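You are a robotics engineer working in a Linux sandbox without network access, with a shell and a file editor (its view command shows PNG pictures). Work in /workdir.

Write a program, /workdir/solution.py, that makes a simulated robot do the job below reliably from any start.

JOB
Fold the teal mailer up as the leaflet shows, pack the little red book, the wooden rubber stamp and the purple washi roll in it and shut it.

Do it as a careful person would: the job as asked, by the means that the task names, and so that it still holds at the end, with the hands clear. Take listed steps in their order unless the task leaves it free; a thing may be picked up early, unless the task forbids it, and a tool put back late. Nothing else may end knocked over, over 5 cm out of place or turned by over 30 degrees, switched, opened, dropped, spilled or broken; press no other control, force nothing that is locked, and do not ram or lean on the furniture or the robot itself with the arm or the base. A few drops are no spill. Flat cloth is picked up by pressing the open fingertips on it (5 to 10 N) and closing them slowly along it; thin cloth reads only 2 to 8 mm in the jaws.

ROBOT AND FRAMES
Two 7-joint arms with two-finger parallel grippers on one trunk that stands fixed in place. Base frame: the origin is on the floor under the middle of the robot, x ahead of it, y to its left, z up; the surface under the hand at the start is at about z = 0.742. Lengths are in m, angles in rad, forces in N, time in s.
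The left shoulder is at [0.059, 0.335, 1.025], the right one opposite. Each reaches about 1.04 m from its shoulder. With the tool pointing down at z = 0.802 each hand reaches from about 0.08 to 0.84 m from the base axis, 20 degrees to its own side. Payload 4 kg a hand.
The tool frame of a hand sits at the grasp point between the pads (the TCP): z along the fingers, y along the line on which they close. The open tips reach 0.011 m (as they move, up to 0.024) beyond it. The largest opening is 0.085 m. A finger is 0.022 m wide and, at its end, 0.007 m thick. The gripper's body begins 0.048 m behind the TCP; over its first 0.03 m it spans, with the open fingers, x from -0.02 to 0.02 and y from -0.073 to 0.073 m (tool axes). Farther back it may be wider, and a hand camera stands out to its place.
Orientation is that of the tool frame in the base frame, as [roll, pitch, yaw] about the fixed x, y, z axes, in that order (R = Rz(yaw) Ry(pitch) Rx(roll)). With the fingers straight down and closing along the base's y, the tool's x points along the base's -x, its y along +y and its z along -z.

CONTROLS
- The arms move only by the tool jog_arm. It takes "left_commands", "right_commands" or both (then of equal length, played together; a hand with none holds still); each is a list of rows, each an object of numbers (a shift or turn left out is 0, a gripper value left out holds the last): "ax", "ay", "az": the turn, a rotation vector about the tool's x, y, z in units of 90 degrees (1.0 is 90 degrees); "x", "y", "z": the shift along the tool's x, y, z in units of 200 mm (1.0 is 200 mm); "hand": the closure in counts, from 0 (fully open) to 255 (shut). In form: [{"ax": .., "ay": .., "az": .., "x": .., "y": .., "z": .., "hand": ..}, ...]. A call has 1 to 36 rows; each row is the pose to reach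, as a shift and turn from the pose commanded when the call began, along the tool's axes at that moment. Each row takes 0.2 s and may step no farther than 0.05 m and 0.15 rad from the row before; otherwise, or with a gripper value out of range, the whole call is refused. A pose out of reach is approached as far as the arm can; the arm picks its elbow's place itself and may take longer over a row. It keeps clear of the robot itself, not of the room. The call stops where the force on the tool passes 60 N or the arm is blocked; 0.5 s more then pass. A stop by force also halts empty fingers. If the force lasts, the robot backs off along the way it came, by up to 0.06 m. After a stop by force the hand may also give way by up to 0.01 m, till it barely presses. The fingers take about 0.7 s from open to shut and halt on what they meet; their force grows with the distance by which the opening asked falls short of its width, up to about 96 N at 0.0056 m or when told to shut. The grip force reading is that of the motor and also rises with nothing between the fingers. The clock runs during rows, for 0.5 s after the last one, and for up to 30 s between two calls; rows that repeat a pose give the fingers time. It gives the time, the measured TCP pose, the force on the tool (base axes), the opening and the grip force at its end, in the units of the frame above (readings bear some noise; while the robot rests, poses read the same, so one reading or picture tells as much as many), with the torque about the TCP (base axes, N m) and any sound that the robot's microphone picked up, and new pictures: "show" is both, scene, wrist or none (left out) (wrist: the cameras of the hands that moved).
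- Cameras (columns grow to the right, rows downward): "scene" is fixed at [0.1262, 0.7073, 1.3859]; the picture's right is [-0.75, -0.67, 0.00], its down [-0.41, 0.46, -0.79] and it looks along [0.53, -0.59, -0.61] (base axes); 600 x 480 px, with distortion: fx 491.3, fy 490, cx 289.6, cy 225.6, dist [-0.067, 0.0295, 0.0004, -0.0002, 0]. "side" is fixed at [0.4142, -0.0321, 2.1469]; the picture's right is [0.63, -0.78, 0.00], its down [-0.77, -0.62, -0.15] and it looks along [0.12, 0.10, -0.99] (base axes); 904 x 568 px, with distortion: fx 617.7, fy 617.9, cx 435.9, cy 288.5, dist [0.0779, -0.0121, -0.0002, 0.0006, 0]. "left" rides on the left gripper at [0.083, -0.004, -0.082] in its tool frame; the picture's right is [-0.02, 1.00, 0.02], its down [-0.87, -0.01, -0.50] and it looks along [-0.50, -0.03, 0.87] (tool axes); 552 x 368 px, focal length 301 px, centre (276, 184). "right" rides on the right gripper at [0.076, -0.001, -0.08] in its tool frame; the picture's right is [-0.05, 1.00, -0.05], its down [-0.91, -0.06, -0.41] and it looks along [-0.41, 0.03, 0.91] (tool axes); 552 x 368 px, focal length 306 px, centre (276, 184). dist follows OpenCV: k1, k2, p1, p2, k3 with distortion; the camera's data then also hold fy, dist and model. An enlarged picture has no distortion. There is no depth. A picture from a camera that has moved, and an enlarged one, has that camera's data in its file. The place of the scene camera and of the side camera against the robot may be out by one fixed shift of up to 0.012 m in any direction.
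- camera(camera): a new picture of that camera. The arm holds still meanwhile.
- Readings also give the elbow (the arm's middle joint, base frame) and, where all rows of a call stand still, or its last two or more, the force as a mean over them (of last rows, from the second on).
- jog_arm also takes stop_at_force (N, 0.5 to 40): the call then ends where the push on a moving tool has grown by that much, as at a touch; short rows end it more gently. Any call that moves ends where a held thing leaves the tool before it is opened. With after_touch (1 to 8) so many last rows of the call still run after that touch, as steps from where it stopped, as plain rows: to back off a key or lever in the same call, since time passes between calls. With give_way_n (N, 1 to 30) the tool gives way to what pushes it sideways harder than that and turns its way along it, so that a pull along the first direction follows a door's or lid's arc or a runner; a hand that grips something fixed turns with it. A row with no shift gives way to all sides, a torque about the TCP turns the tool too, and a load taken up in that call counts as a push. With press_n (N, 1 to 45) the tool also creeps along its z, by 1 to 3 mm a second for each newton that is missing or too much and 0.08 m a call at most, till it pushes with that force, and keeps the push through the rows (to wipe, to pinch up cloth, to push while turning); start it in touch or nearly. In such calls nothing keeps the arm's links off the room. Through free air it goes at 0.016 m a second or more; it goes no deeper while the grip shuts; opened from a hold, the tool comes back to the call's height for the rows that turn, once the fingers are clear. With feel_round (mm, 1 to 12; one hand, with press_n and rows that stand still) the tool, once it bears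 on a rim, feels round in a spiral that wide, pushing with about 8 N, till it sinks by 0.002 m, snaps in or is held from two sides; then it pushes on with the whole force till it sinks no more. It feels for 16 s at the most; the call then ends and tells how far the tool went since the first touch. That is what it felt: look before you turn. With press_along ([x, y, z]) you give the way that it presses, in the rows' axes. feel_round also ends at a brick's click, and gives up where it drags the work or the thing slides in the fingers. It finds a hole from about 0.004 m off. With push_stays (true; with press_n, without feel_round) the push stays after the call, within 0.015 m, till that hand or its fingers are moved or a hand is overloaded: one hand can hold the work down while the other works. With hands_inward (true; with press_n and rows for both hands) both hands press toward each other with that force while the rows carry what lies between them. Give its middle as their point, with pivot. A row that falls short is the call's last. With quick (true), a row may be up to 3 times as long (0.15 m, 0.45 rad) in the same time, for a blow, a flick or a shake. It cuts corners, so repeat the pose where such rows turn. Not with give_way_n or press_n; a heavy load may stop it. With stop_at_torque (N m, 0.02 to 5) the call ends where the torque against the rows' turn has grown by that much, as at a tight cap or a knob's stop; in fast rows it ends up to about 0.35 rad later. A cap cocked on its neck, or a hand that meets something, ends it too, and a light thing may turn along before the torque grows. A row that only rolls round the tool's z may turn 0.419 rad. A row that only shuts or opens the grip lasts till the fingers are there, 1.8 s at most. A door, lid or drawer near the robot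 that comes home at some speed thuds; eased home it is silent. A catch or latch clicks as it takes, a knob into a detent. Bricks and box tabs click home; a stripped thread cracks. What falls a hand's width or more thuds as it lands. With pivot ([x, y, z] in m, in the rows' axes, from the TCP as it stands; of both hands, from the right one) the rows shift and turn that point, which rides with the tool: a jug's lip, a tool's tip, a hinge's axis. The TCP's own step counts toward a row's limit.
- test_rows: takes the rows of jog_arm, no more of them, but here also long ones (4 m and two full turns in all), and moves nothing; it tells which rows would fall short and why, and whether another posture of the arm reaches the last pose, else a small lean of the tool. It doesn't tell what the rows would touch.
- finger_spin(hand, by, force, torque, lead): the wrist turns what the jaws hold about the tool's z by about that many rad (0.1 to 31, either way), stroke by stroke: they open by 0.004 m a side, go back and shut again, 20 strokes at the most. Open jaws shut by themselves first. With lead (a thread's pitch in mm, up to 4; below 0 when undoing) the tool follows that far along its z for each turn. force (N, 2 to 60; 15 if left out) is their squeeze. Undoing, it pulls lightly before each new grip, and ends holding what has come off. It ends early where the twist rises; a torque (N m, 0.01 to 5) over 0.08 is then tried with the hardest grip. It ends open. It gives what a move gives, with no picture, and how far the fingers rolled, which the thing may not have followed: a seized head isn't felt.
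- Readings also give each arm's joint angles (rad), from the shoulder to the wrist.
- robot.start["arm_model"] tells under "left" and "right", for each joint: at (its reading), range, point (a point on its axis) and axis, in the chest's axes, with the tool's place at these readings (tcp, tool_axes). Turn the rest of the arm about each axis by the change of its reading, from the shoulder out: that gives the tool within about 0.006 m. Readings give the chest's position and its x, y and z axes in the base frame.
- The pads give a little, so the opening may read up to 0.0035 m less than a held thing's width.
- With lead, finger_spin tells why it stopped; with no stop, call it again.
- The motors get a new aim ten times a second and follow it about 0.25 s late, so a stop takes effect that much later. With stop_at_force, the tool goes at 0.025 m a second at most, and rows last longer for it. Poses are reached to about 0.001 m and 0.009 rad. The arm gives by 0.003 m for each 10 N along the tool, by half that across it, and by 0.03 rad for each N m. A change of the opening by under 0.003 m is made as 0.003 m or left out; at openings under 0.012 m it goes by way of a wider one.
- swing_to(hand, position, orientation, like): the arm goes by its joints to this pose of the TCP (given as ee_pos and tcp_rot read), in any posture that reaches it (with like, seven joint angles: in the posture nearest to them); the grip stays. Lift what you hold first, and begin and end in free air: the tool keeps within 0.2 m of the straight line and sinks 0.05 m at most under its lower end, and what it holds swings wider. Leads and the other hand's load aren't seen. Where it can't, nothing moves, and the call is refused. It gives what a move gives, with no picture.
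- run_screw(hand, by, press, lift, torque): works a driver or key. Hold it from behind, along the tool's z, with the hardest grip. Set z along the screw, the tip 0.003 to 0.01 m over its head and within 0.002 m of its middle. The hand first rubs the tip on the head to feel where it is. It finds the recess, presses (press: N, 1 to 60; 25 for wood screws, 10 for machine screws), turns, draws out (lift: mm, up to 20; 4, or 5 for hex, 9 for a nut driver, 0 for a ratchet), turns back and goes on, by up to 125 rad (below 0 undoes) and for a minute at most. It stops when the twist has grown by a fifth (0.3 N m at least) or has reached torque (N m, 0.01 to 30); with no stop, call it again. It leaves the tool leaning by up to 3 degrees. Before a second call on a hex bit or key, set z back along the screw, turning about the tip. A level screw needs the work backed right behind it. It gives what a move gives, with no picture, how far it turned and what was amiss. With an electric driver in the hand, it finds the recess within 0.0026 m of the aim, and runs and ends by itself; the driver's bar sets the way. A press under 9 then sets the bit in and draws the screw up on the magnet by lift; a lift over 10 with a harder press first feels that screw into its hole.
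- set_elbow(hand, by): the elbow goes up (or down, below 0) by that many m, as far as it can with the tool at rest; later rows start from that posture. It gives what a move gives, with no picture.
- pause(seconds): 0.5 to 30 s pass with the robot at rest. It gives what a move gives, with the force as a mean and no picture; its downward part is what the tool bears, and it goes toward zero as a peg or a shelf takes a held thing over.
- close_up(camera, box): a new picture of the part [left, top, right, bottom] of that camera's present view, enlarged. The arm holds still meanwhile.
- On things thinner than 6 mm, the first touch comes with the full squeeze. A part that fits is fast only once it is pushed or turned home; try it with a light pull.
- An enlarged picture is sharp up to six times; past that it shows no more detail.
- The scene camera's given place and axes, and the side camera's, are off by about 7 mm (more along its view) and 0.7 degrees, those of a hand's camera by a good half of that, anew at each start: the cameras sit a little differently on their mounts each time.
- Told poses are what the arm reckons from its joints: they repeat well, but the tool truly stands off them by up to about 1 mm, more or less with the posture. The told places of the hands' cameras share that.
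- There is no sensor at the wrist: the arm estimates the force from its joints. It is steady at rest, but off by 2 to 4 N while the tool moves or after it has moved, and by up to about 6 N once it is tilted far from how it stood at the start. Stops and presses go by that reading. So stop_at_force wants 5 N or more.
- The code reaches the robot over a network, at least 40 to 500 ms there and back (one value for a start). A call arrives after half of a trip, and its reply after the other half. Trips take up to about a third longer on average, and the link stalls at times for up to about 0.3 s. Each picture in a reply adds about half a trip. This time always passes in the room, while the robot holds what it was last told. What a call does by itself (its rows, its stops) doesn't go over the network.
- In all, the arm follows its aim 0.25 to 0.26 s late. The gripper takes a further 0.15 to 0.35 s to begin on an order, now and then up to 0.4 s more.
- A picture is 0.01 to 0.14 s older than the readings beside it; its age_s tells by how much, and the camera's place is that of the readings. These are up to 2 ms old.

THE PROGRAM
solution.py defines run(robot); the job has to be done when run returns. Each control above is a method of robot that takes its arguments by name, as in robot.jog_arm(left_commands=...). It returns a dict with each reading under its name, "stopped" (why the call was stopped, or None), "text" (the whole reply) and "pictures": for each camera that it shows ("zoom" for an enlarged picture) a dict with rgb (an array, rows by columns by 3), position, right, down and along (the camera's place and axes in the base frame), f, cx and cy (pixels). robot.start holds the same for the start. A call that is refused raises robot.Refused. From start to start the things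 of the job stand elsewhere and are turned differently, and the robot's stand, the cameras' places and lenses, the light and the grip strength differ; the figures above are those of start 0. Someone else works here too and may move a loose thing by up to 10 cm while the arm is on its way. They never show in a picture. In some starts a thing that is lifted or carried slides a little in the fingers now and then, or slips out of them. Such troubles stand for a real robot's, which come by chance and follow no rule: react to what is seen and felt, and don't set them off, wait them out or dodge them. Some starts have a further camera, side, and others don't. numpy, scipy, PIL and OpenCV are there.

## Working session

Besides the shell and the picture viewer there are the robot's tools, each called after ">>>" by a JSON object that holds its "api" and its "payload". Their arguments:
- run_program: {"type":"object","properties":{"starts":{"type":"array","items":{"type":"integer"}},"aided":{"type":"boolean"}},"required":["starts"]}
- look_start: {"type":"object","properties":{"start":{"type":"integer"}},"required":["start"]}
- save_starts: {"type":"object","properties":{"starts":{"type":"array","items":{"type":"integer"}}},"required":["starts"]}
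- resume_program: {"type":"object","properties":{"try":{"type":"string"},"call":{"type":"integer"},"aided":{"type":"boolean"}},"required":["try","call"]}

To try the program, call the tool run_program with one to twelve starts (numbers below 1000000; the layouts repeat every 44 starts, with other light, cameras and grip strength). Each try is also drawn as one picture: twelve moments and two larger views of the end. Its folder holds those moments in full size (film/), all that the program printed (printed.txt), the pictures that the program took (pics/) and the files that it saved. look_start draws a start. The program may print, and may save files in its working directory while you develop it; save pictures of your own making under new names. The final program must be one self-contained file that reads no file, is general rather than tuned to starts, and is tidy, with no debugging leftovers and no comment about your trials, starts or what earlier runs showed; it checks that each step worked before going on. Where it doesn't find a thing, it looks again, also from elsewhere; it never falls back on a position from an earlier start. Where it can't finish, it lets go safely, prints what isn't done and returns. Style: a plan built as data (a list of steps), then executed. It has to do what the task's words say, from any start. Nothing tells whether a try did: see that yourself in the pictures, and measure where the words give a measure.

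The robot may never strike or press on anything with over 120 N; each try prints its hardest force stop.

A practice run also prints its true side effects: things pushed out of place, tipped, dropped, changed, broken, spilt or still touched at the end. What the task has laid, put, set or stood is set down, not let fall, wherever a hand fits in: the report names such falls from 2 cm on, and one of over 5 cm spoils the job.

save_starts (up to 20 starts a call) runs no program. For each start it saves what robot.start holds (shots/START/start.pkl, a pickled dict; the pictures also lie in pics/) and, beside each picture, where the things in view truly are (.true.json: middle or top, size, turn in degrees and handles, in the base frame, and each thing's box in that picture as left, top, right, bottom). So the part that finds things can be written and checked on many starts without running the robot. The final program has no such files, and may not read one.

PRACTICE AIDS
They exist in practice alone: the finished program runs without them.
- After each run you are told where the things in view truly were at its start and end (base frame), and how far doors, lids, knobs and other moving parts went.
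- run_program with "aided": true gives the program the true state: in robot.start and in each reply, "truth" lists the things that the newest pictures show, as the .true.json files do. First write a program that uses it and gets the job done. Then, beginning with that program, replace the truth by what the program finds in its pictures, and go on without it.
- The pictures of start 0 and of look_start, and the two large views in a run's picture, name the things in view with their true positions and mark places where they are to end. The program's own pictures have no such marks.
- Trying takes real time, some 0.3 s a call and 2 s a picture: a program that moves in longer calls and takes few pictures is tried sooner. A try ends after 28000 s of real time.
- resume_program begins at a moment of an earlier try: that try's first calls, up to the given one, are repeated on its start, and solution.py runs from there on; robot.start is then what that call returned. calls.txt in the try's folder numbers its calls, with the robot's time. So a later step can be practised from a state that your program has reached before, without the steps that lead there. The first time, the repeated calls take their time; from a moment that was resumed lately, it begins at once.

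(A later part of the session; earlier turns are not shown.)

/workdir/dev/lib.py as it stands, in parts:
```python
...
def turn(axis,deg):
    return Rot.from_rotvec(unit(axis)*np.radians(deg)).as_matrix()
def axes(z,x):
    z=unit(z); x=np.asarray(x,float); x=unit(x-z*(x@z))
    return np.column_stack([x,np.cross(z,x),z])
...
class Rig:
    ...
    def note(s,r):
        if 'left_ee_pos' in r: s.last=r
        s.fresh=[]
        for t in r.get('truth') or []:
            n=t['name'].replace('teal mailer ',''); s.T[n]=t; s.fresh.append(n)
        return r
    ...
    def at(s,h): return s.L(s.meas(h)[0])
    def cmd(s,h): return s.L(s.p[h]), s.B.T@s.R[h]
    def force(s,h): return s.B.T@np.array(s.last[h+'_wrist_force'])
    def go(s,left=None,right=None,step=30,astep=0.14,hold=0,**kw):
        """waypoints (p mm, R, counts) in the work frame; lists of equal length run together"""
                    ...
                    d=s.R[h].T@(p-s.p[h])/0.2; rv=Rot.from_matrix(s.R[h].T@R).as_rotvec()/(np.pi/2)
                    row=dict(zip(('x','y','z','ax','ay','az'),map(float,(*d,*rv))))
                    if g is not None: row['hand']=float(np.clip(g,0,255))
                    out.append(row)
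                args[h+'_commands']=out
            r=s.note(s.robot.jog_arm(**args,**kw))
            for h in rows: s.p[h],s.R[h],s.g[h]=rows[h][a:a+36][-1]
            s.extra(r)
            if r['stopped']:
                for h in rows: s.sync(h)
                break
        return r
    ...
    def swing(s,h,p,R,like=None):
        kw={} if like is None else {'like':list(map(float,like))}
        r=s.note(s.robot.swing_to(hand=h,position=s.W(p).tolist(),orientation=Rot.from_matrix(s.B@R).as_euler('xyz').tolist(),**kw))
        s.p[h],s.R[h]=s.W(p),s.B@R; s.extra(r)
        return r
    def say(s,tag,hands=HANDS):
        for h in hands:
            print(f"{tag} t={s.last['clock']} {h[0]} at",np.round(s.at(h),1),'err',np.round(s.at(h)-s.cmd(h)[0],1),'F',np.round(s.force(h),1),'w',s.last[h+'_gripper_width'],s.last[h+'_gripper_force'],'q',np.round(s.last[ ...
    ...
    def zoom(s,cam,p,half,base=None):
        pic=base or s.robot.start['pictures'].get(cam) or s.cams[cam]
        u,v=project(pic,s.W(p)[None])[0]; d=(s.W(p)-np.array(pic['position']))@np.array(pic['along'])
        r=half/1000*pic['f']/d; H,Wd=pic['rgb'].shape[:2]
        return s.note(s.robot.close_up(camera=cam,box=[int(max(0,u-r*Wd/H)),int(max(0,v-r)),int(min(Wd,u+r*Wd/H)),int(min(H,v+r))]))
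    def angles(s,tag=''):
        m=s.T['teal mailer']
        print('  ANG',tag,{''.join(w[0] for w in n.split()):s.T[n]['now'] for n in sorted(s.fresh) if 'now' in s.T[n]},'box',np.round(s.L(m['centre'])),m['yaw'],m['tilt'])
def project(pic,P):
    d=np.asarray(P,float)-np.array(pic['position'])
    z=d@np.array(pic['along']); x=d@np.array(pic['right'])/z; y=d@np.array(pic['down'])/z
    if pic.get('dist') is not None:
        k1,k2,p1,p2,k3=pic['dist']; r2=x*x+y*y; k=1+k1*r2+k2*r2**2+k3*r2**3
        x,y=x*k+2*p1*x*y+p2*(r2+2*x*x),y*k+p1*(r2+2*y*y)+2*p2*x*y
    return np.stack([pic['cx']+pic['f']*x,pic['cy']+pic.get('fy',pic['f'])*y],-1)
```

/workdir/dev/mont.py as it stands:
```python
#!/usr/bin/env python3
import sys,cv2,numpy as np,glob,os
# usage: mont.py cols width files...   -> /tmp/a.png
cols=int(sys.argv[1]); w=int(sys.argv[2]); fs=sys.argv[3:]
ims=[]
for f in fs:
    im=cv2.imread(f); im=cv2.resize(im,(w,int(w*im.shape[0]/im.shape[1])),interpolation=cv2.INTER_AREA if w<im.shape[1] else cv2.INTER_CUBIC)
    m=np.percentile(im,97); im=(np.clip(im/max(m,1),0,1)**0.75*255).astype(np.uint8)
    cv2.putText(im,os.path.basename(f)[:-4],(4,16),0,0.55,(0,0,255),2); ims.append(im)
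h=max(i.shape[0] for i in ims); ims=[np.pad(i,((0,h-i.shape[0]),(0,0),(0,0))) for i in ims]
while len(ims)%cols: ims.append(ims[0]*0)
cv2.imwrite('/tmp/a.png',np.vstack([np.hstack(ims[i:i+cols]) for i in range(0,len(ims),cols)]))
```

View /tmp/a.png

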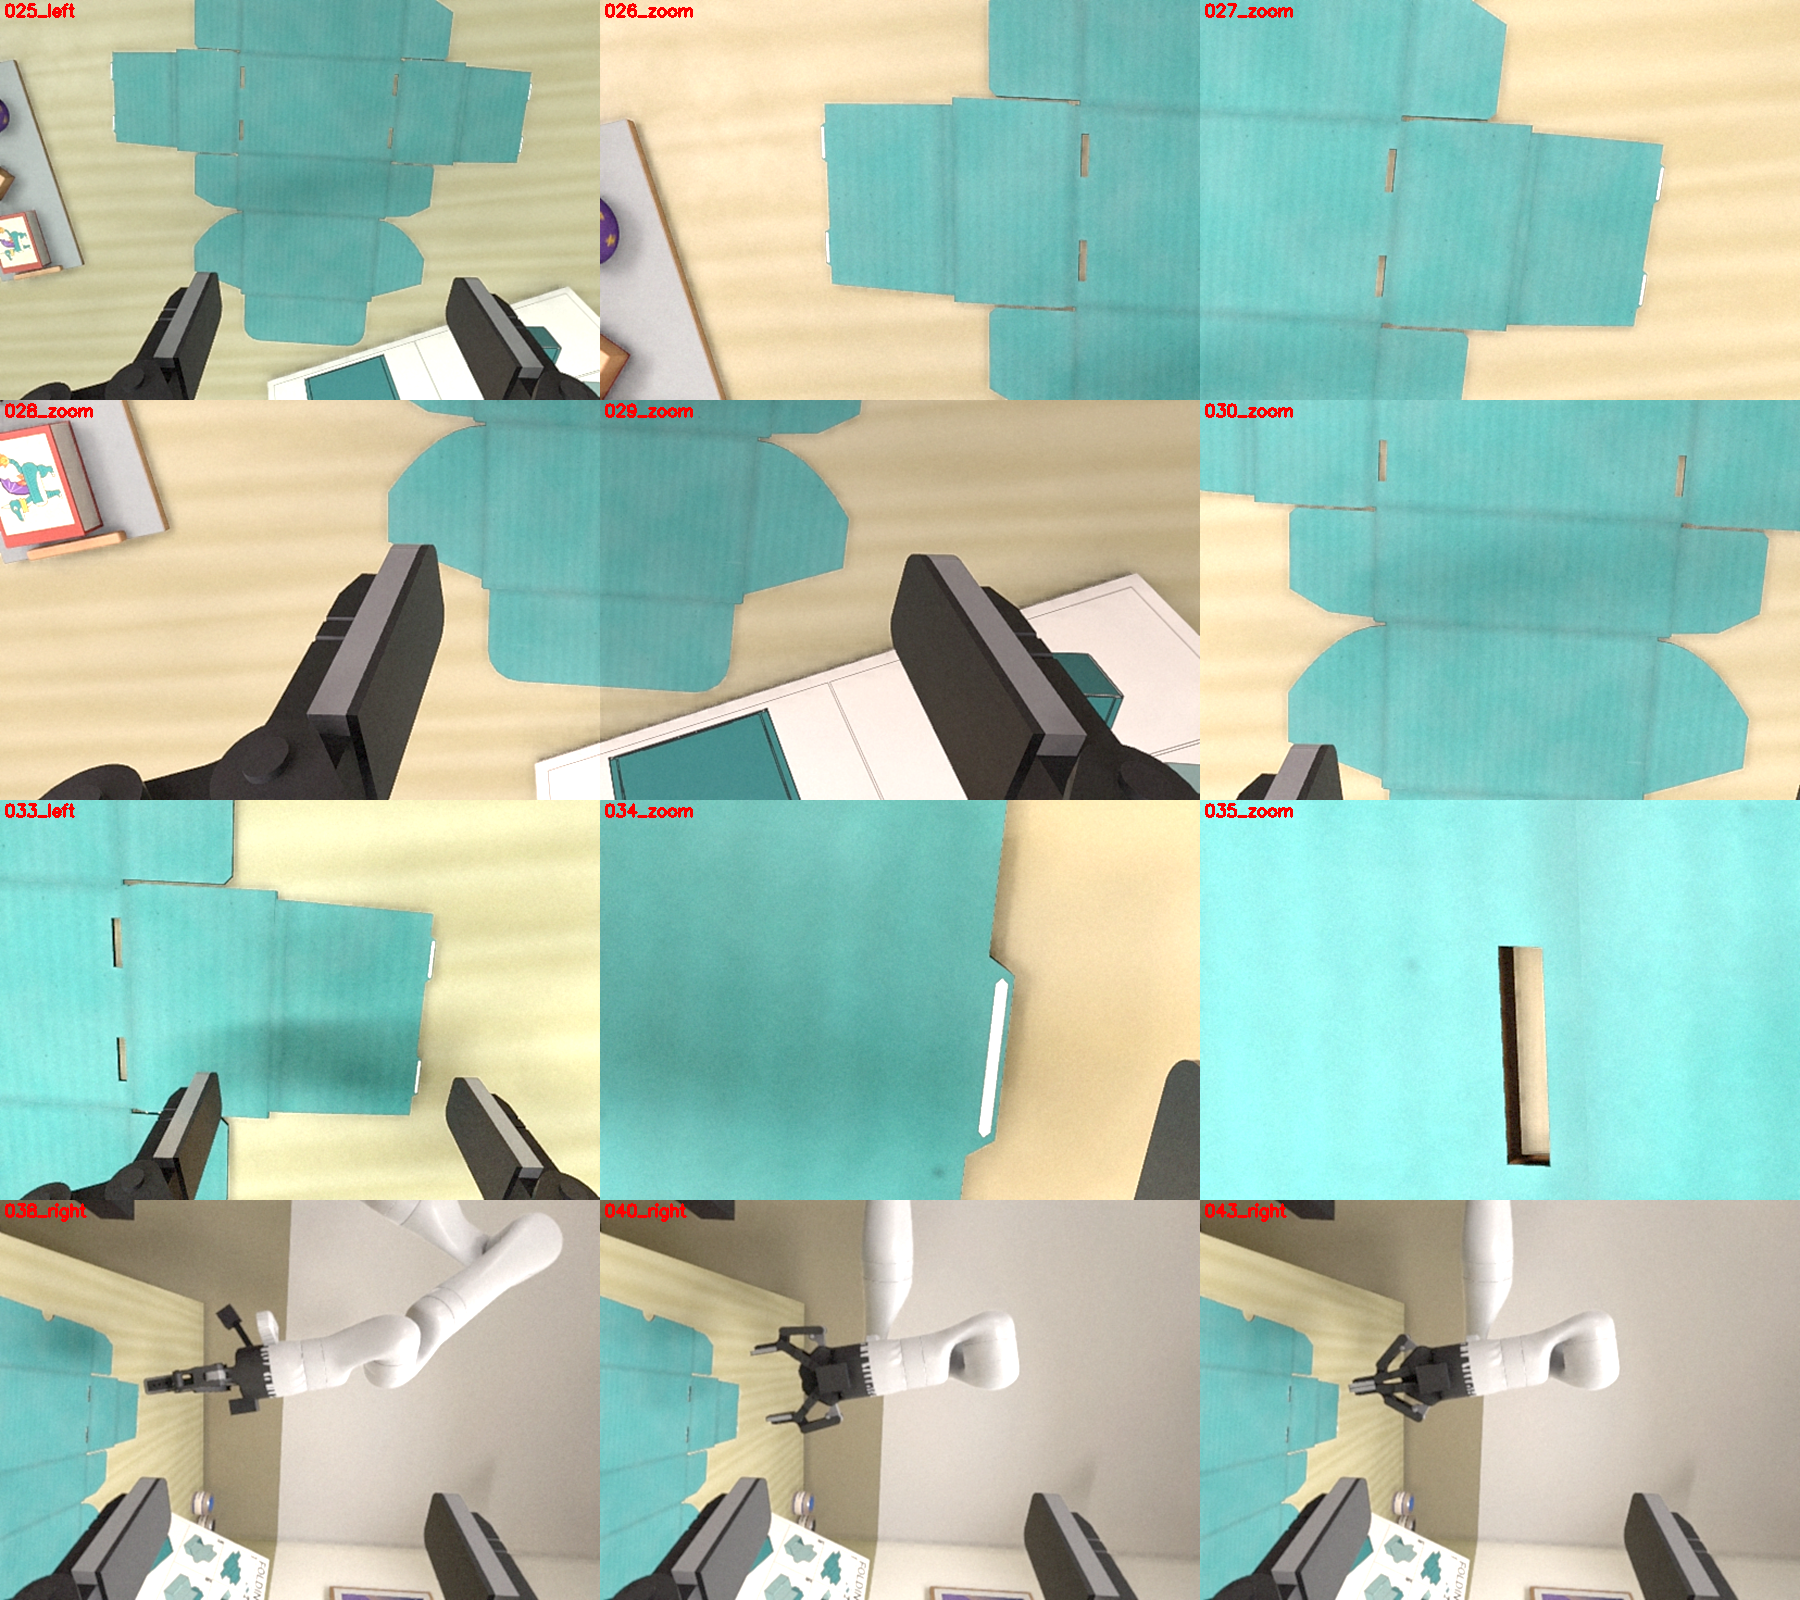

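```bash
cd /workdir; cat > dev/rect.py <<'E'
import sys,json,cv2,numpy as np
sys.path.insert(0,'/workdir/dev')
from lib import *
def load(f):
    p=json.load(open(f[:-4]+'.json')); p['rgb']=cv2.imread(f)[:,:,::-1].copy(); return p
def rectify(pic,o,ex,ey,xr,yr,s,grid=10,lab=20):
    xs=np.arange(xr[0],xr[1],1/s); ys=np.arange(yr[0],yr[1],1/s)
    P=np.array(o)+xs[None,:,None]/1000*ex+ys[:,None,None]/1000*ey
    uv=(project(pic,P)-0.5).astype(np.float32)
    im=cv2.remap(pic['rgb'][:,:,::-1].copy(),uv[...,0],uv[...,1],cv2.INTER_CUBIC)
    im=((im/255)**0.6*255).astype(np.uint8)
    ov=im.copy()
    for x in range(xr[0],xr[1]):
        if x%grid==0: cv2.line(ov,(int((x-xr[0])*s),0),(int((x-xr[0])*s),9999),(0,0,255) if x%50==0 else (255,0,0),1)
    for y in range(yr[0],yr[1]):
        if y%grid==0: cv2.line(ov,(0,int((y-yr[0])*s)),(9999,int((y-yr[0])*s)),(0,0,255) if y%50==0 else (255,0,0),1)
    im=cv2.addWeighted(im,0.75,ov,0.25,0)
    for x in range(xr[0],xr[1]):
        if x%lab==0: cv2.putText(im,str(x),(int((x-xr[0])*s)-10,12),0,0.4,(0,0,255),1)
    for y in range(yr[0],yr[1]):
        if y%lab==0: cv2.putText(im,str(y),(0,int((y-yr[0])*s)+4),0,0.4,(0,0,255),1)
    return im
E
cat > /tmp/r.py <<'E'
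import sys; sys.path.insert(0,'/workdir/dev')
from rect import *
B=turn(Z,-5.17); o=np.array([0.4965,0.2245,0.7462])
d='runs/003_start16/pics/'
a=rectify(load(d+'025_left.png'),o,B[:,0],B[:,1],(-150,330),(-20,260),3.5)
cv2.imwrite('/tmp/a.png',a)
o=np.array([0.496,0.224,0.7432])
t=o+B@np.array([-48.3,49.2,139.4])/1000
a=rectify(load(d+'038_right.png'),t,-B[:,0],-Z,(-100,130),(-240,40),3)
t=o+B@np.array([-49.3,48.3,138.5])/1000
b=rectify(load(d+'040_right.png'),t,-B[:,0],-Z,(-90,90),(-240,40),3)
c=rectify(load(d+'043_right.png'),t,-B[:,0],-Z,(-90,90),(-240,40),3)
cv2.imwrite('/tmp/b.png',np.hstack([a,b,c]))
E
python3 /tmp/r.py
```

```text
(no output)
```

View /tmp/a.png

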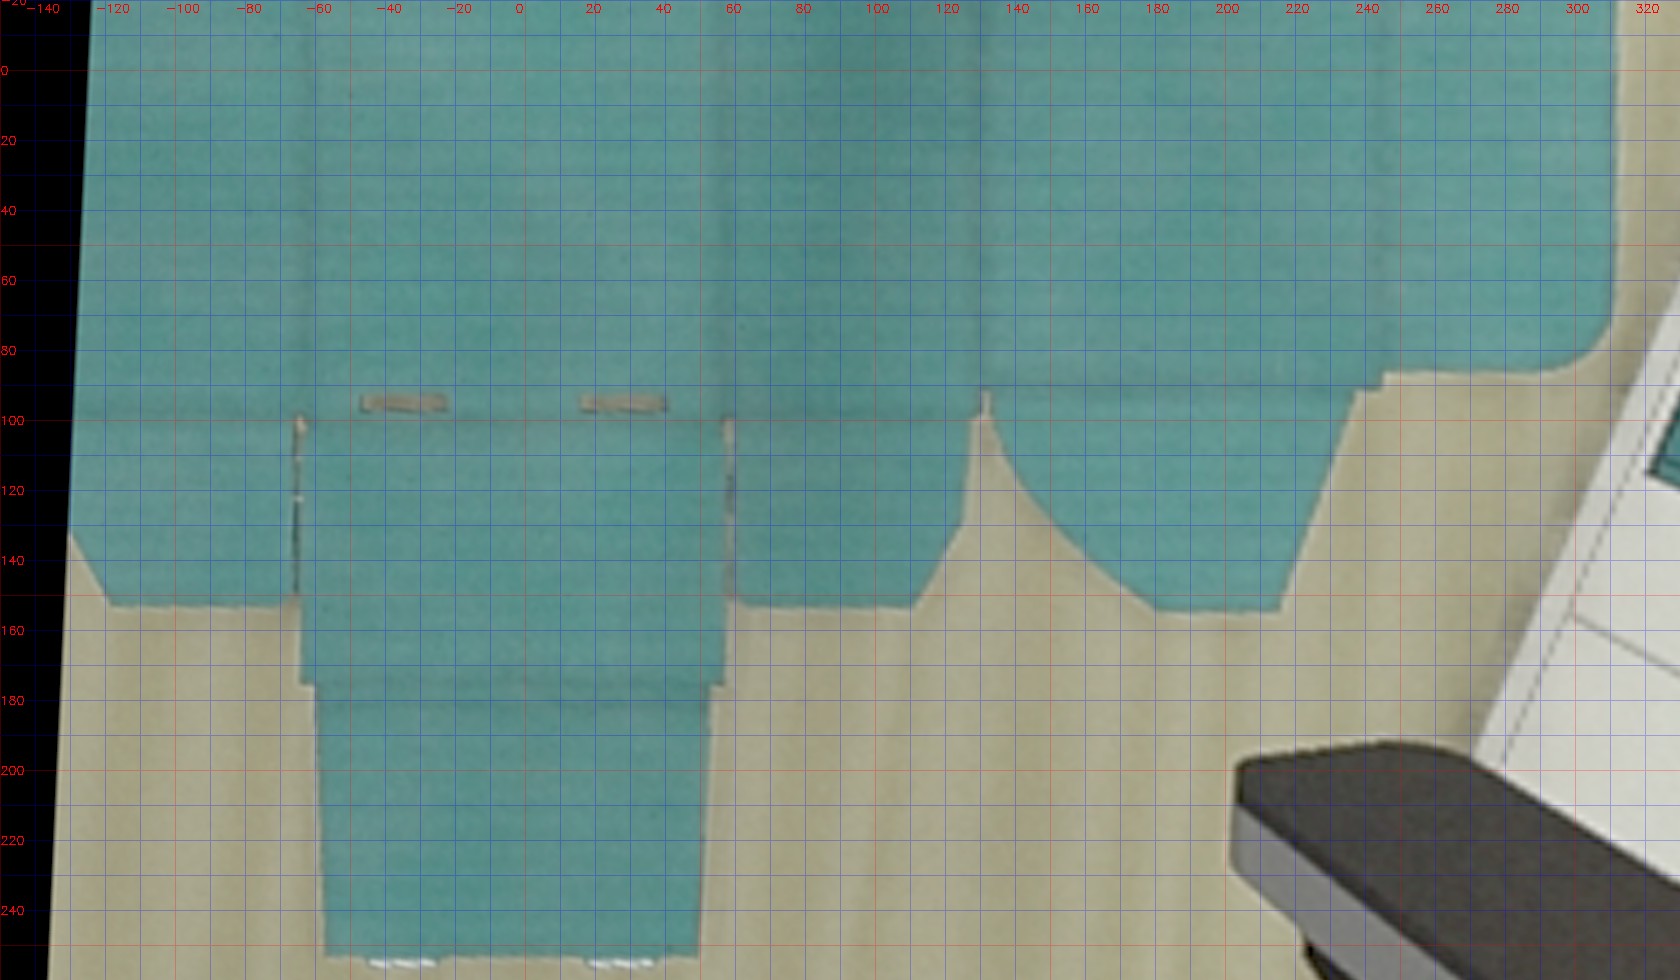

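View /tmp/b.png

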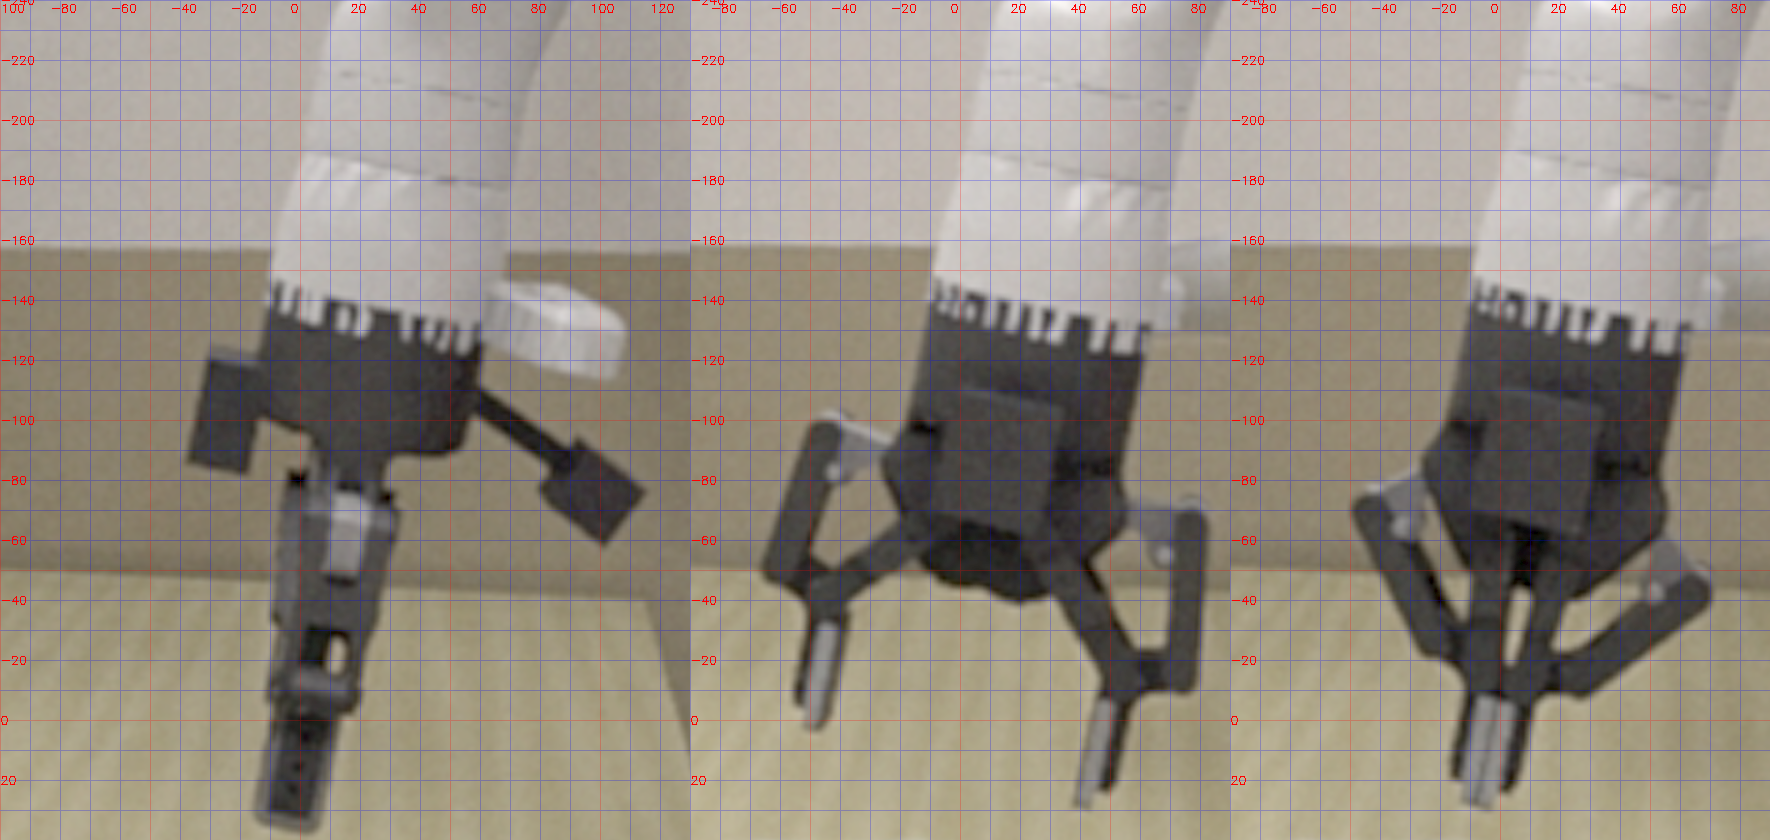

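```bash
cd /workdir
python3 - <<'E'
s=open('/workdir/dev/lib.py').read()
s=s.replace("            if r['stopped']:\n","            if r['stopped'] or 'out of reach' in r['text']:\n")
s+='''
def ext(w):
    return 11+57*(np.sqrt(1-(w/114-0.0976)**2)-0.7617)
def cnt(w): return 255 if w<=0 else (85.1-w)*255/85.1
def tip(p,R,w,off=(0,0,0)):
    """waypoint that puts the point off (tool axes, from the middle between the tips) at p"""
    return (np.asarray(p,float)-R@(np.array(off,float)+[0,0,ext(max(w,0))]),R,max(0,cnt(w)))
def touch(g,h,d,force=6,step=1.0):
    p,R=g.cmd(h); f0=g.force(h)
    r=g.go(**{h:(p+d,R)},step=step,stop_at_force=force)
    df=g.force(h)-f0
    print('  touch',h,np.round(g.at(h),2),np.round(df,1),r['stopped'])
    return g.at(h),df
def look(g,tag,p=(0,0,30),half=170,cam='scene'):
    g.zoom(cam,p,half); g.angles(tag)
'''
open('/workdir/dev/lib.py','w').write(s)
E
cat > dev/e2.py <<'E'
def run(robot):
    g=Rig(robot); g.o=np.array([0.4965,0.2245,0.7432]); g.B=turn(Z,-5.17)
    RL=turn(Y,-8)@axes(-Z,Y); RR=turn(X,25)@axes(-Z,-Y)
    fo=np.sign((RL.T@(-X))[1])*42.5
    g.swing('left',[-140,60,150],RL,like=[-0.2,0.5,-0.7,1.9,0.3,1,-2.3])
    g.swing('right',[20,-70,150],RR,like=[-0.5,0.6,-0.7,1.5,0.5,1.2,-2.3])
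    g.say('swung')
    g.go(left=tip([-138,60,12],RL,85,(0,fo,0)),right=tip([30,-60,15],RR,0),hold=2); g.say('low')
    pr,df=touch(g,'right',-20*Z); pl,dl=touch(g,'left',-20*Z); g.say('touched')
    zt=(pl+RL@[0,fo,ext(85)])[2]; print('edge z',zt)
    g.go(right=(pr-3*Z,RR),left=tip([-138,60,zt+0.3],RL,85,(0,fo,0)),hold=2); g.say('hold')
    for u in (-134,-133,-132,-131.5,-131,-130.5):
        f0=g.force('left')
        g.go(left=tip([u,60,zt+0.3],RL,85,(0,fo,0)),hold=2); g.say(f'u {u}',['left'])
        if abs(g.force('left')[0])>6: break
    r=-59-u
    look(g,'contact',(-100,40,20),100)
    def arc(a,r): return [-59-r*np.cos(np.radians(a)),60,zt+0.3+r*np.sin(np.radians(a))]
    g.go(left=[tip(arc(a,r),RL,85,(0,fo,0)) for a in range(2,21,2)]); g.say('20',['left'])
    look(g,'20',(-100,40,20),100)
    g.go(left=[tip(arc(a,r),RL,85,(0,fo,0)) for a in range(22,41,2)]); g.say('40',['left'])
    look(g,'40',(-100,40,20),100)
    g.go(left=tip(arc(40,r+30),RL,85,(0,fo,0)),step=5)
    look(g,'released',(-100,40,20),100)
    robot.pause(seconds=10)
    look(g,'later',(-100,40,20),100)
E
dev/b dev/e2.py
```

```text
(no output)
```

>>> {"api": "run_program", "payload": {"starts": [16], "aided": true}}

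```text
start 16: the program ran to its end; ended at 72 s after 21 calls; force stops 0; side effects: mailer is still touched; picture: runs/004_start16/film.png
truly, at the start (base frame, m): teal mailer middle [0.496, 0.224, 0.745], turned -95.0 degrees; little red book middle [0.649, -0.167, 0.757], turned -172.0 degrees; teal mailer inside top [0.5, 0.224, 0.746], turned -95.0 degrees; wooden rubber stamp middle [0.567, -0.193, 0.758], turned 50.0 degrees; purple washi roll middle [0.487, -0.179, 0.758], turned -75.0 degrees; order board middle [0.565, -0.174, 0.75], turned -80.0 degrees; teal mailer front wall middle [0.402, 0.233, 0.745], turned to 0.0 degrees (shut 90.0, open 0.0); teal mailer back wall middle [0.592, 0.216, 0.745], turned to -0.0 degrees (shut 90.0, open 0.0); teal mailer left outer wall middle [0.509, 0.359, 0.745], turned to -0.0 degrees (shut 90.0, open 0.0); teal mailer left front ear middle [0.414, 0.354, 0.745], turned to -0.0 degrees (shut 90.0, open 0.0); teal mailer right outer wall middle [0.484, 0.09, 0.745], turned to -0.0 degrees (shut 90.0, open 0.0); teal mailer left back ear middle [0.601, 0.337, 0.745], turned to 0.0 degrees (shut 90.0, open 0.0); teal mailer right front ear middle [0.392, 0.112, 0.745], turned to -0.0 degrees (shut 90.0, open 0.0); teal mailer right back ear middle [0.579, 0.095, 0.745], turned to 0.0 degrees (shut 90.0, open 0.0); teal mailer left wall top middle [0.512, 0.399, 0.745], turned to 0.0 degrees (shut 90.0, open 0.0); folded red t-shirt middle [0.673, -0.367, 0.773]
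truly, at the end (base frame, m): teal mailer middle [0.498, 0.225, 0.745], turned -95.0 degrees; little red book middle [0.649, -0.167, 0.757], turned -172.0 degrees; teal mailer inside top [0.502, 0.224, 0.746], turned -95.0 degrees; wooden rubber stamp middle [0.567, -0.193, 0.758], turned 50.0 degrees; purple washi roll middle [0.487, -0.179, 0.758], turned -75.0 degrees; teal mailer right outer wall middle [0.485, 0.09, 0.745], turned to 0.0 degrees (shut 90.0, open 0.0); teal mailer right back ear middle [0.58, 0.095, 0.745], turned to 0.0 degrees (shut 90.0, open 0.0); teal mailer back wall middle [0.593, 0.216, 0.745], turned to -0.0 degrees (shut 90.0, open 0.0); teal mailer front wall middle [0.403, 0.234, 0.746], turned to 0.9 degrees (shut 90.0, open 0.0); teal mailer left front ear middle [0.416, 0.354, 0.746], turned to -0.0 degrees (shut 90.0, open 0.0); teal mailer right wall top middle [0.481, 0.051, 0.745], turned to -0.0 degrees (shut 90.0, open 0.0); teal mailer right front ear middle [0.393, 0.113, 0.746], turned to 0.0 degrees (shut 90.0, open 0.0); teal mailer left outer wall middle [0.511, 0.359, 0.745], turned to -0.0 degrees (shut 90.0, open 0.0); teal mailer right inner wall middle [0.478, 0.012, 0.745], turned to 0.0 degrees (shut 90.0, open 0.0); teal mailer right lid wing middle [0.676, 0.093, 0.745], turned to 0.0 degrees (shut 90.0, open 0.0); teal mailer left wall top middle [0.514, 0.399, 0.745], turned to 0.0 degrees (shut 90.0, open 0.0)
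truly, parts that move: teal mailer front wall turns from 90 (shut) to 0 (open) degrees: 0 at the start, 0 to 0.9 on the way, 0.9 at the end; teal mailer back wall turns from 90 (shut) to 0 (open) degrees: -0 at the start, -0 to -0 on the way, -0 at the end; teal mailer left outer wall turns from 90 (shut) to 0 (open) degrees: -0 at the start, -0 to -0 on the way, -0 at the end; teal mailer left front ear turns from 90 (shut) to 0 (open) degrees: -0 at the start, -0 to -0 on the way, -0 at the end; teal mailer right outer wall turns from 90 (shut) to 0 (open) degrees: -0 at the start, -0 to -0 on the way, 0 at the end; teal mailer left back ear turns from 90 (shut) to 0 (open) degrees: 0 at the start, 0 to 0 on the way, 0 at the end; teal mailer right front ear turns from 90 (shut) to 0 (open) degrees: -0 at the start, -0 to -0 on the way, 0 at the end; teal mailer right back ear turns from 90 (shut) to 0 (open) degrees: 0 at the start, 0 to 0 on the way, 0 at the end
ed t=38.9 l at [-98.1  60.2  17.5] err [0. 0. 0.] F [ 1.5 -0.3  2. ] w 0.0851 0.2 q [ 0.    0.6  -0.13  2.33  0.74  0.11 -2.31]
touched t=38.9 r at [ 30.2 -69.9  29.5] err [-0.   0.3  0. ] F [0.3 0.7 1.7] w 0.0 82.9 q [ 0.37  1.04 -0.57  1.36  0.31  0.53 -2.52]
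edge z 0.6962362818203864
hold t=40.4 l at [-97.3  60.1  17.4] err [ 0.1  0.1 -0.4] F [ 0.  -0.5  0.6] w 0.0851 0.3 q [ 0.    0.6  -0.13  2.32  0.74  0.11 -2.31]
hold t=40.4 r at [ 30.5 -69.3  29.5] err [0.2 0.8 3. ] F [-0.3 -0.3  5.5] w 0.0 82.9 q [ 0.37  1.04 -0.57  1.36  0.31  0.53 -2.52]
u -134 t=41.8 l at [-93.1  60.1  17.5] err [ 0.4  0.1 -0.3] F [-0.7 -0.2  0. ] w 0.0851 0.0 q [-0.    0.61 -0.14  2.31  0.73  0.13 -2.31]
u -133 t=43.4 l at [-91.7  59.9  17.4] err [ 0.8 -0.1 -0.4] F [-0.7 -0.2 -0.1] w 0.0851 0.0 q [-0.    0.61 -0.15  2.31  0.73  0.13 -2.31]
u -132 t=45.1 l at [-91.7  59.9  17.4] err [-0.2 -0.1 -0.4] F [-0.7 -0.2 -0.2] w 0.0851 0.0 q [-0.    0.61 -0.15  2.31  0.73  0.13 -2.31]
u -131.5 t=46.6 l at [-90.7  60.   17.5] err [ 0.3 -0.  -0.3] F [-0.9  0.  -0.2] w 0.0851 0.0 q [-0.01  0.61 -0.15  2.3   0.73  0.13 -2.31]
u -131 t=48.1 l at [-90.6  59.9  17.5] err [-0.1 -0.1 -0.3] F [-0.9  0.1 -0.2] w 0.0851 0.1 q [-0.01  0.61 -0.15  2.3   0.73  0.13 -2.31]
u -130.5 t=49.6 l at [-89.4  60.1  17.6] err [ 0.6  0.1 -0.2] F [-1.9  0.5 -0.1] w 0.0851 0.2 q [-0.01  0.61 -0.16  2.3   0.73  0.14 -2.3 ]
  ANG contact {'bw': 0.0, 'fw': 0.0, 'lfe': 0.0, 'low': 0.0, 'lwt': 0.0, 'rbe': 0.0, 'rfe': 0.0, 'riw': -0.0, 'rlw': 0.0, 'row': 0.0, 'rwt': -0.0} box [1. 1. 2.] -95.0 0
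20 t=53.0 l at [-85.1  60.   42. ] err [ 0.6 -0.  -0.3] F [-0.3 -0.4 -0.6] w 0.0851 0.0 q [-0.11  0.55 -0.28  2.27  0.67  0.25 -2.24]
  ANG 20 {'bw': -0.0, 'fw': 0.9, 'lfe': 0.0, 'low': -0.0, 'lwt': 0.0, 'rbe': 0.0, 'rfe': 0.0, 'riw': -0.0, 'rlw': 0.0, 'row': 0.0, 'rwt': -0.0} box [1. 1. 2.] -95.0 0
40 t=56.6 l at [-72.8  60.1  63.2] err [ 0.4  0.1 -0.6] F [-0.4  0.1  0. ] w 0.0851 0.3 q [-0.19  0.52 -0.39  2.21  0.59  0.36 -2.16]
  ANG 40 {'bw': -0.0, 'fw': 0.9, 'lfe': 0.0, 'low': -0.0, 'lwt': 0.0, 'rbe': 0.0, 'rfe': 0.0, 'riw': 0.0, 'rlw': 0.0, 'row': 0.0, 'rwt': -0.0} box [1. 1. 2.] -95.0 0
  ANG released {'bw': -0.0, 'fw': 0.9, 'lfe': 0.0, 'low': -0.0, 'lwt': 0.0, 'rbe': 0.0, 'rfe': 0.0, 'riw': 0.0, 'rlw': 0.0, 'row': 0.0, 'rwt': -0.0} box [1. 1. 2.] -95.0 0
  ANG later {'bw': -0.0, 'fw': 0.9, 'lfe': -0.0, 'low': -0.0, 'lwt': 0.0, 'rbe': 0.0, 'rfe': 0.0, 'riw': 0.0, 'rlw': 0.0, 'row': 0.0, 'rwt': -0.0} box [1. 1. 2.] -95.0 0
```

```bash
cd /workdir; cat > dev/e2.py <<'E'
def run(robot):
    g=Rig(robot); g.o=np.array([0.4965,0.2245,0.7432]); g.B=turn(Z,-5.17)
    RL=turn(Y,-8)@axes(-Z,Y); RR=turn(X,25)@axes(-Z,-Y)
    fo=np.sign((RL.T@(-X))[1])*42.5
    g.swing('left',[-140,60,150],RL,like=[-0.2,0.5,-0.7,1.9,0.3,1,-2.3])
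    g.swing('right',[20,-70,150],RR,like=[-0.5,0.6,-0.7,1.5,0.5,1.2,-2.3])
    g.go(left=tip([-138,60,6],RL,85,(0,fo,0)),right=tip([-20,-40,12],RR,0),hold=2)
    pr,df=touch(g,'right',-20*Z); pl,dl=touch(g,'left',-20*Z)
    zt=(pl+RL@[0,fo,ext(85)])[2]; print('edge z',zt)
    g.go(right=(pr-7*Z,RR),left=tip([-138,60,zt+0.3],RL,85,(0,fo,0)),hold=2); g.say('hold')
    def see(tag):
        g.note(robot.camera(camera='left')); g.angles(tag)
    robot.close_up(camera='left',box=[110,190,230,270] if fo<0 else [370,190,490,270])
    for u in (-132,-131,-130,-129,-128):
        g.go(left=tip([u,60,zt+0.3],RL,85,(0,fo,0)),hold=2); g.say(f'u {u}')
        if abs(g.force('left')[0])>6: break
    r=-59-u
    robot.close_up(camera='left',box=[110,190,230,270] if fo<0 else [370,190,490,270])
    see('contact')
    def arc(a,r): return [-59-r*np.cos(np.radians(a)),60,zt+0.3+r*np.sin(np.radians(a))]
    g.go(left=[tip(arc(a,r-a/10),RL,85,(0,fo,0)) for a in range(1,11,1)]); g.say('10',['left'])
    robot.close_up(camera='left',box=[110,190,230,270] if fo<0 else [370,190,490,270])
    see('10')
    g.go(left=[tip(arc(a,r-1-a/40),RL,85,(0,fo,0)) for a in range(12,41,2)]); g.say('40',['left'])
    see('40')
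    g.go(left=tip(arc(40,r+30),RL,85,(0,fo,0)),step=5)
    see('released')
    robot.pause(seconds=10)
    see('later')
E
dev/b dev/e2.py
```

```text
(no output)
```

>>> {"api": "run_program", "payload": {"starts": [16], "aided": true}}

```text
start 16: the program ran to its end; ended at 72 s after 23 calls; force stops 0; side effects: mailer is still touched; picture: runs/005_start16/film.png
truly, at the start (base frame, m): teal mailer middle [0.496, 0.224, 0.745], turned -95.0 degrees; little red book middle [0.649, -0.167, 0.757], turned -172.0 degrees; teal mailer inside top [0.5, 0.224, 0.746], turned -95.0 degrees; wooden rubber stamp middle [0.567, -0.193, 0.758], turned 50.0 degrees; purple washi roll middle [0.487, -0.179, 0.758], turned -75.0 degrees; order board middle [0.565, -0.174, 0.75], turned -80.0 degrees; teal mailer front wall middle [0.402, 0.233, 0.745], turned to 0.0 degrees (shut 90.0, open 0.0); teal mailer back wall middle [0.592, 0.216, 0.745], turned to -0.0 degrees (shut 90.0, open 0.0); teal mailer left outer wall middle [0.509, 0.359, 0.745], turned to -0.0 degrees (shut 90.0, open 0.0); teal mailer left front ear middle [0.414, 0.354, 0.745], turned to -0.0 degrees (shut 90.0, open 0.0); teal mailer right outer wall middle [0.484, 0.09, 0.745], turned to -0.0 degrees (shut 90.0, open 0.0); teal mailer left back ear middle [0.601, 0.337, 0.745], turned to 0.0 degrees (shut 90.0, open 0.0); teal mailer right front ear middle [0.392, 0.112, 0.745], turned to -0.0 degrees (shut 90.0, open 0.0); teal mailer right back ear middle [0.579, 0.095, 0.745], turned to 0.0 degrees (shut 90.0, open 0.0); teal mailer left wall top middle [0.512, 0.399, 0.745], turned to 0.0 degrees (shut 90.0, open 0.0); folded red t-shirt middle [0.673, -0.367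, 0.773]
truly, at the end (base frame, m): teal mailer middle [0.498, 0.225, 0.745], turned -95.0 degrees; little red book middle [0.649, -0.167, 0.757], turned -172.0 degrees; teal mailer inside top [0.502, 0.225, 0.746], turned -95.0 degrees; wooden rubber stamp middle [0.567, -0.193, 0.758], turned 50.0 degrees; purple washi roll middle [0.487, -0.179, 0.758], turned -75.0 degrees; teal mailer right outer wall middle [0.485, 0.091, 0.745], turned to 0.0 degrees (shut 90.0, open 0.0); teal mailer front wall middle [0.403, 0.234, 0.745], turned to 0.0 degrees (shut 90.0, open 0.0); teal mailer left front ear middle [0.416, 0.355, 0.745], turned to 0.0 degrees (shut 90.0, open 0.0); teal mailer right front ear middle [0.393, 0.113, 0.745], turned to 0.0 degrees (shut 90.0, open 0.0); teal mailer back wall middle [0.593, 0.216, 0.745], turned to -0.0 degrees (shut 90.0, open 0.0); teal mailer right wall top middle [0.482, 0.051, 0.745], turned to -0.0 degrees (shut 90.0, open 0.0); teal mailer right back ear middle [0.58, 0.096, 0.745], turned to 0.0 degrees (shut 90.0, open 0.0); teal mailer left outer wall middle [0.511, 0.36, 0.745], turned to -0.0 degrees (shut 90.0, open 0.0); teal mailer right inner wall middle [0.478, 0.012, 0.745], turned to -0.0 degrees (shut 90.0, open 0.0); teal mailer left wall top middle [0.515, 0.4, 0.745], turned to 0.0 degrees (shut 90.0, open 0.0); teal mailer left inner wall middle [0.518, 0.439, 0.745], turned to -0.0 degrees (shut 90.0, open 0.0)
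truly, parts that move: teal mailer front wall turns from 90 (shut) to 0 (open) degrees: 0 at the start, 0 to 0 on the way, 0 at the end; teal mailer back wall turns from 90 (shut) to 0 (open) degrees: -0 at the start, -0 to -0 on the way, -0 at the end; teal mailer left outer wall turns from 90 (shut) to 0 (open) degrees: -0 at the start, -0 to -0 on the way, -0 at the end; teal mailer left front ear turns from 90 (shut) to 0 (open) degrees: -0 at the start, -0 to -0 on the way, 0 at the end; teal mailer right outer wall turns from 90 (shut) to 0 (open) degrees: -0 at the start, -0 to -0 on the way, 0 at the end; teal mailer left back ear turns from 90 (shut) to 0 (open) degrees: 0 at the start, 0 to 0 on the way, 0 at the end; teal mailer right front ear turns from 90 (shut) to 0 (open) degrees: -0 at the start, -0 to -0 on the way, 0 at the end; teal mailer right back ear turns from 90 (shut) to 0 (open) degrees: 0 at the start, 0 to 0 on the way, 0 at the end
.   -0.53  1.45  0.32  0.45 -2.62]
u -132 t=40.7 l at [-91.5  60.6  17.8] err [-0.1  0.6  0.2] F [0.6 0.6 0.9] w 0.0851 0.0 q [-0.01  0.61 -0.15  2.3   0.74  0.13 -2.31]
u -132 t=40.7 r at [-18.9 -49.4  29.1] err [0.7 1.  6.7] F [-1.6 -3.8 10.1] w 0.0 82.8 q [ 0.46  1.   -0.53  1.45  0.32  0.45 -2.62]
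u -131 t=42.4 l at [-90.2  60.4  17.9] err [0.2 0.4 0.3] F [0.2 0.8 0.9] w 0.0851 0.1 q [-0.01  0.61 -0.16  2.3   0.74  0.14 -2.31]
u -131 t=42.4 r at [-18.8 -49.4  29.1] err [0.8 1.  6.7] F [-1.3 -3.3  9.9] w 0.0 82.7 q [ 0.46  1.   -0.53  1.45  0.32  0.45 -2.62]
u -130 t=43.9 l at [-89.6  60.4  18.3] err [-0.2  0.4  0.7] F [-1.3  1.7  2.3] w 0.0851 0.3 q [-0.02  0.61 -0.17  2.29  0.73  0.15 -2.3 ]
u -130 t=43.9 r at [-18.6 -49.3  29.1] err [1.  1.1 6.7] F [-1.1 -3.2  9.6] w 0.0 82.6 q [ 0.46  1.   -0.53  1.45  0.32  0.45 -2.62]
u -129 t=45.4 l at [-89.5  60.4  18.1] err [-1.1  0.4  0.5] F [-2.4  2.1  4. ] w 0.0851 0.3 q [-0.03  0.61 -0.17  2.29  0.73  0.15 -2.3 ]
u -129 t=45.4 r at [-18.6 -49.3  29.1] err [1.  1.1 6.7] F [-1.  -3.2  9.6] w 0.0 82.6 q [ 0.46  1.   -0.53  1.45  0.32  0.45 -2.62]
u -128 t=47.0 l at [-88.3  60.5  18.3] err [-0.9  0.5  0.7] F [-2.3  1.8  4.6] w 0.0851 0.7 q [-0.03  0.61 -0.18  2.29  0.73  0.16 -2.3 ]
u -128 t=47.0 r at [-18.2 -49.1  29.4] err [1.4 1.2 7. ] F [-0.4 -3.3  9.4] w 0.0 82.3 q [ 0.46  1.   -0.53  1.45  0.32  0.44 -2.62]
  ANG contact {'bw': -0.0, 'fw': -0.0, 'lfe': 0.0, 'liw': 0.0, 'low': -0.0, 'lwt': 0.0, 'rbe': 0.0, 'rfe': 0.0, 'riw': -0.0, 'row': 0.0, 'rwt': -0.0} box [1. 1. 2.] -95.0 0
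10 t=51.0 l at [-85.3  60.1  29.4] err [ 0.2  0.1 -0. ] F [ 0.6 -0.   1.1] w 0.0851 0.1 q [-0.07  0.58 -0.23  2.28  0.7   0.2  -2.28]
  ANG 10 {'bw': -0.0, 'fw': 0.0, 'lfe': 0.0, 'liw': -0.0, 'low': -0.0, 'lwt': 0.0, 'rbe': 0.0, 'rfe': 0.0, 'riw': -0.0, 'row': 0.0, 'rwt': -0.0} box [1. 1. 2.] -95.0 0
40 t=56.2 l at [-69.7  60.2  61.6] err [0.1 0.2 0.9] F [-0.   0.1  0.2] w 0.0851 0.0 q [-0.19  0.53 -0.39  2.2   0.6   0.36 -2.17]
  ANG 40 {'bw': -0.0, 'fw': 0.0, 'lfe': 0.0, 'liw': -0.0, 'low': -0.0, 'lwt': 0.0, 'rbe': 0.0, 'rfe': 0.0, 'riw': -0.0, 'row': 0.0, 'rwt': -0.0} box [1. 1. 2.] -95.0 0
  ANG released {'bw': -0.0, 'fw': 0.0, 'lfe': 0.0, 'liw': -0.0, 'low': -0.0, 'lwt': 0.0, 'rbe': 0.0, 'rfe': 0.0, 'riw': -0.0, 'row': 0.0, 'rwt': -0.0} box [1. 1. 2.] -95.0 0
  ANG later {'bw': -0.0, 'fw': 0.0, 'lfe': 0.0, 'liw': -0.0, 'low': -0.0, 'lwt': 0.0, 'rbe': 0.0, 'rfe': 0.0, 'riw': -0.0, 'row': 0.0, 'rwt': -0.0} box [1. 1. 2.] -95.0 0
```

```bash
cd /workdir; d=$(ls -d runs/*|tail -1); head -12 $d/printed.txt; dev/mont.py 4 450 $(ls $d/pics/*.png | grep -v 000_)
```

```text
   ! 34.4 stopped in row 9 (right hand): the force on the tool changed by as much as was asked; the commanded pose now lies on the row's line, as far along as the tool got
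  touch right [-19.64 -50.37  29.4 ] [-0.6 -0.2  1.2] stopped in row 9 (right hand): the force on the tool changed by as much as was asked; the commanded pose now lies on the row's line, as far along as the tool got
   ! 37.2 stopped in row 9 (left hand): the force on the tool changed by as much as was asked; the commanded pose now lies on the row's line, as far along as the tool got
  touch left [-97.68  59.74  17.3 ] [1.2 0.9 2.1] stopped in row 9 (left hand): the force on the tool changed by as much as was asked; the commanded pose now lies on the row's line, as far along as the tool got
edge z 0.49623628182029833
hold t=38.7 l at [-97.   60.3  17.4] err [ 0.4  0.3 -0.2] F [0.7 0.9 0.8] w 0.0851 0.0 q [ 0.    0.6  -0.13  2.32  0.74  0.11 -2.32]
hold t=38.7 r at [-18.9 -49.5  29.1] err [0.7 0.9 6.7] F [-1.6 -3.8 10.1] w 0.0 83.0 q [ 0.46  1.   -0.53  1.45  0.32  0.45 -2.62]
u -132 t=40.7 l at [-91.5  60.6  17.8] err [-0.1  0.6  0.2] F [0.6 0.6 0.9] w 0.0851 0.0 q [-0.01  0.61 -0.15  2.3   0.74  0.13 -2.31]
u -132 t=40.7 r at [-18.9 -49.4  29.1] err [0.7 1.  6.7] F [-1.6 -3.8 10.1] w 0.0 82.8 q [ 0.46  1.   -0.53  1.45  0.32  0.45 -2.62]
u -131 t=42.4 l at [-90.2  60.4  17.9] err [0.2 0.4 0.3] F [0.2 0.8 0.9] w 0.0851 0.1 q [-0.01  0.61 -0.16  2.3   0.74  0.14 -2.31]
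u -131 t=42.4 r at [-18.8 -49.4  29.1] err [0.8 1.  6.7] F [-1.3 -3.3  9.9] w 0.0 82.7 q [ 0.46  1.   -0.53  1.45  0.32  0.45 -2.62]
u -130 t=43.9 l at [-89.6  60.4  18.3] err [-0.2  0.4  0.7] F [-1.3  1.7  2.3] w 0.0851 0.3 q [-0.02  0.61 -0.17  2.29  0.73  0.15 -2.3 ]
```

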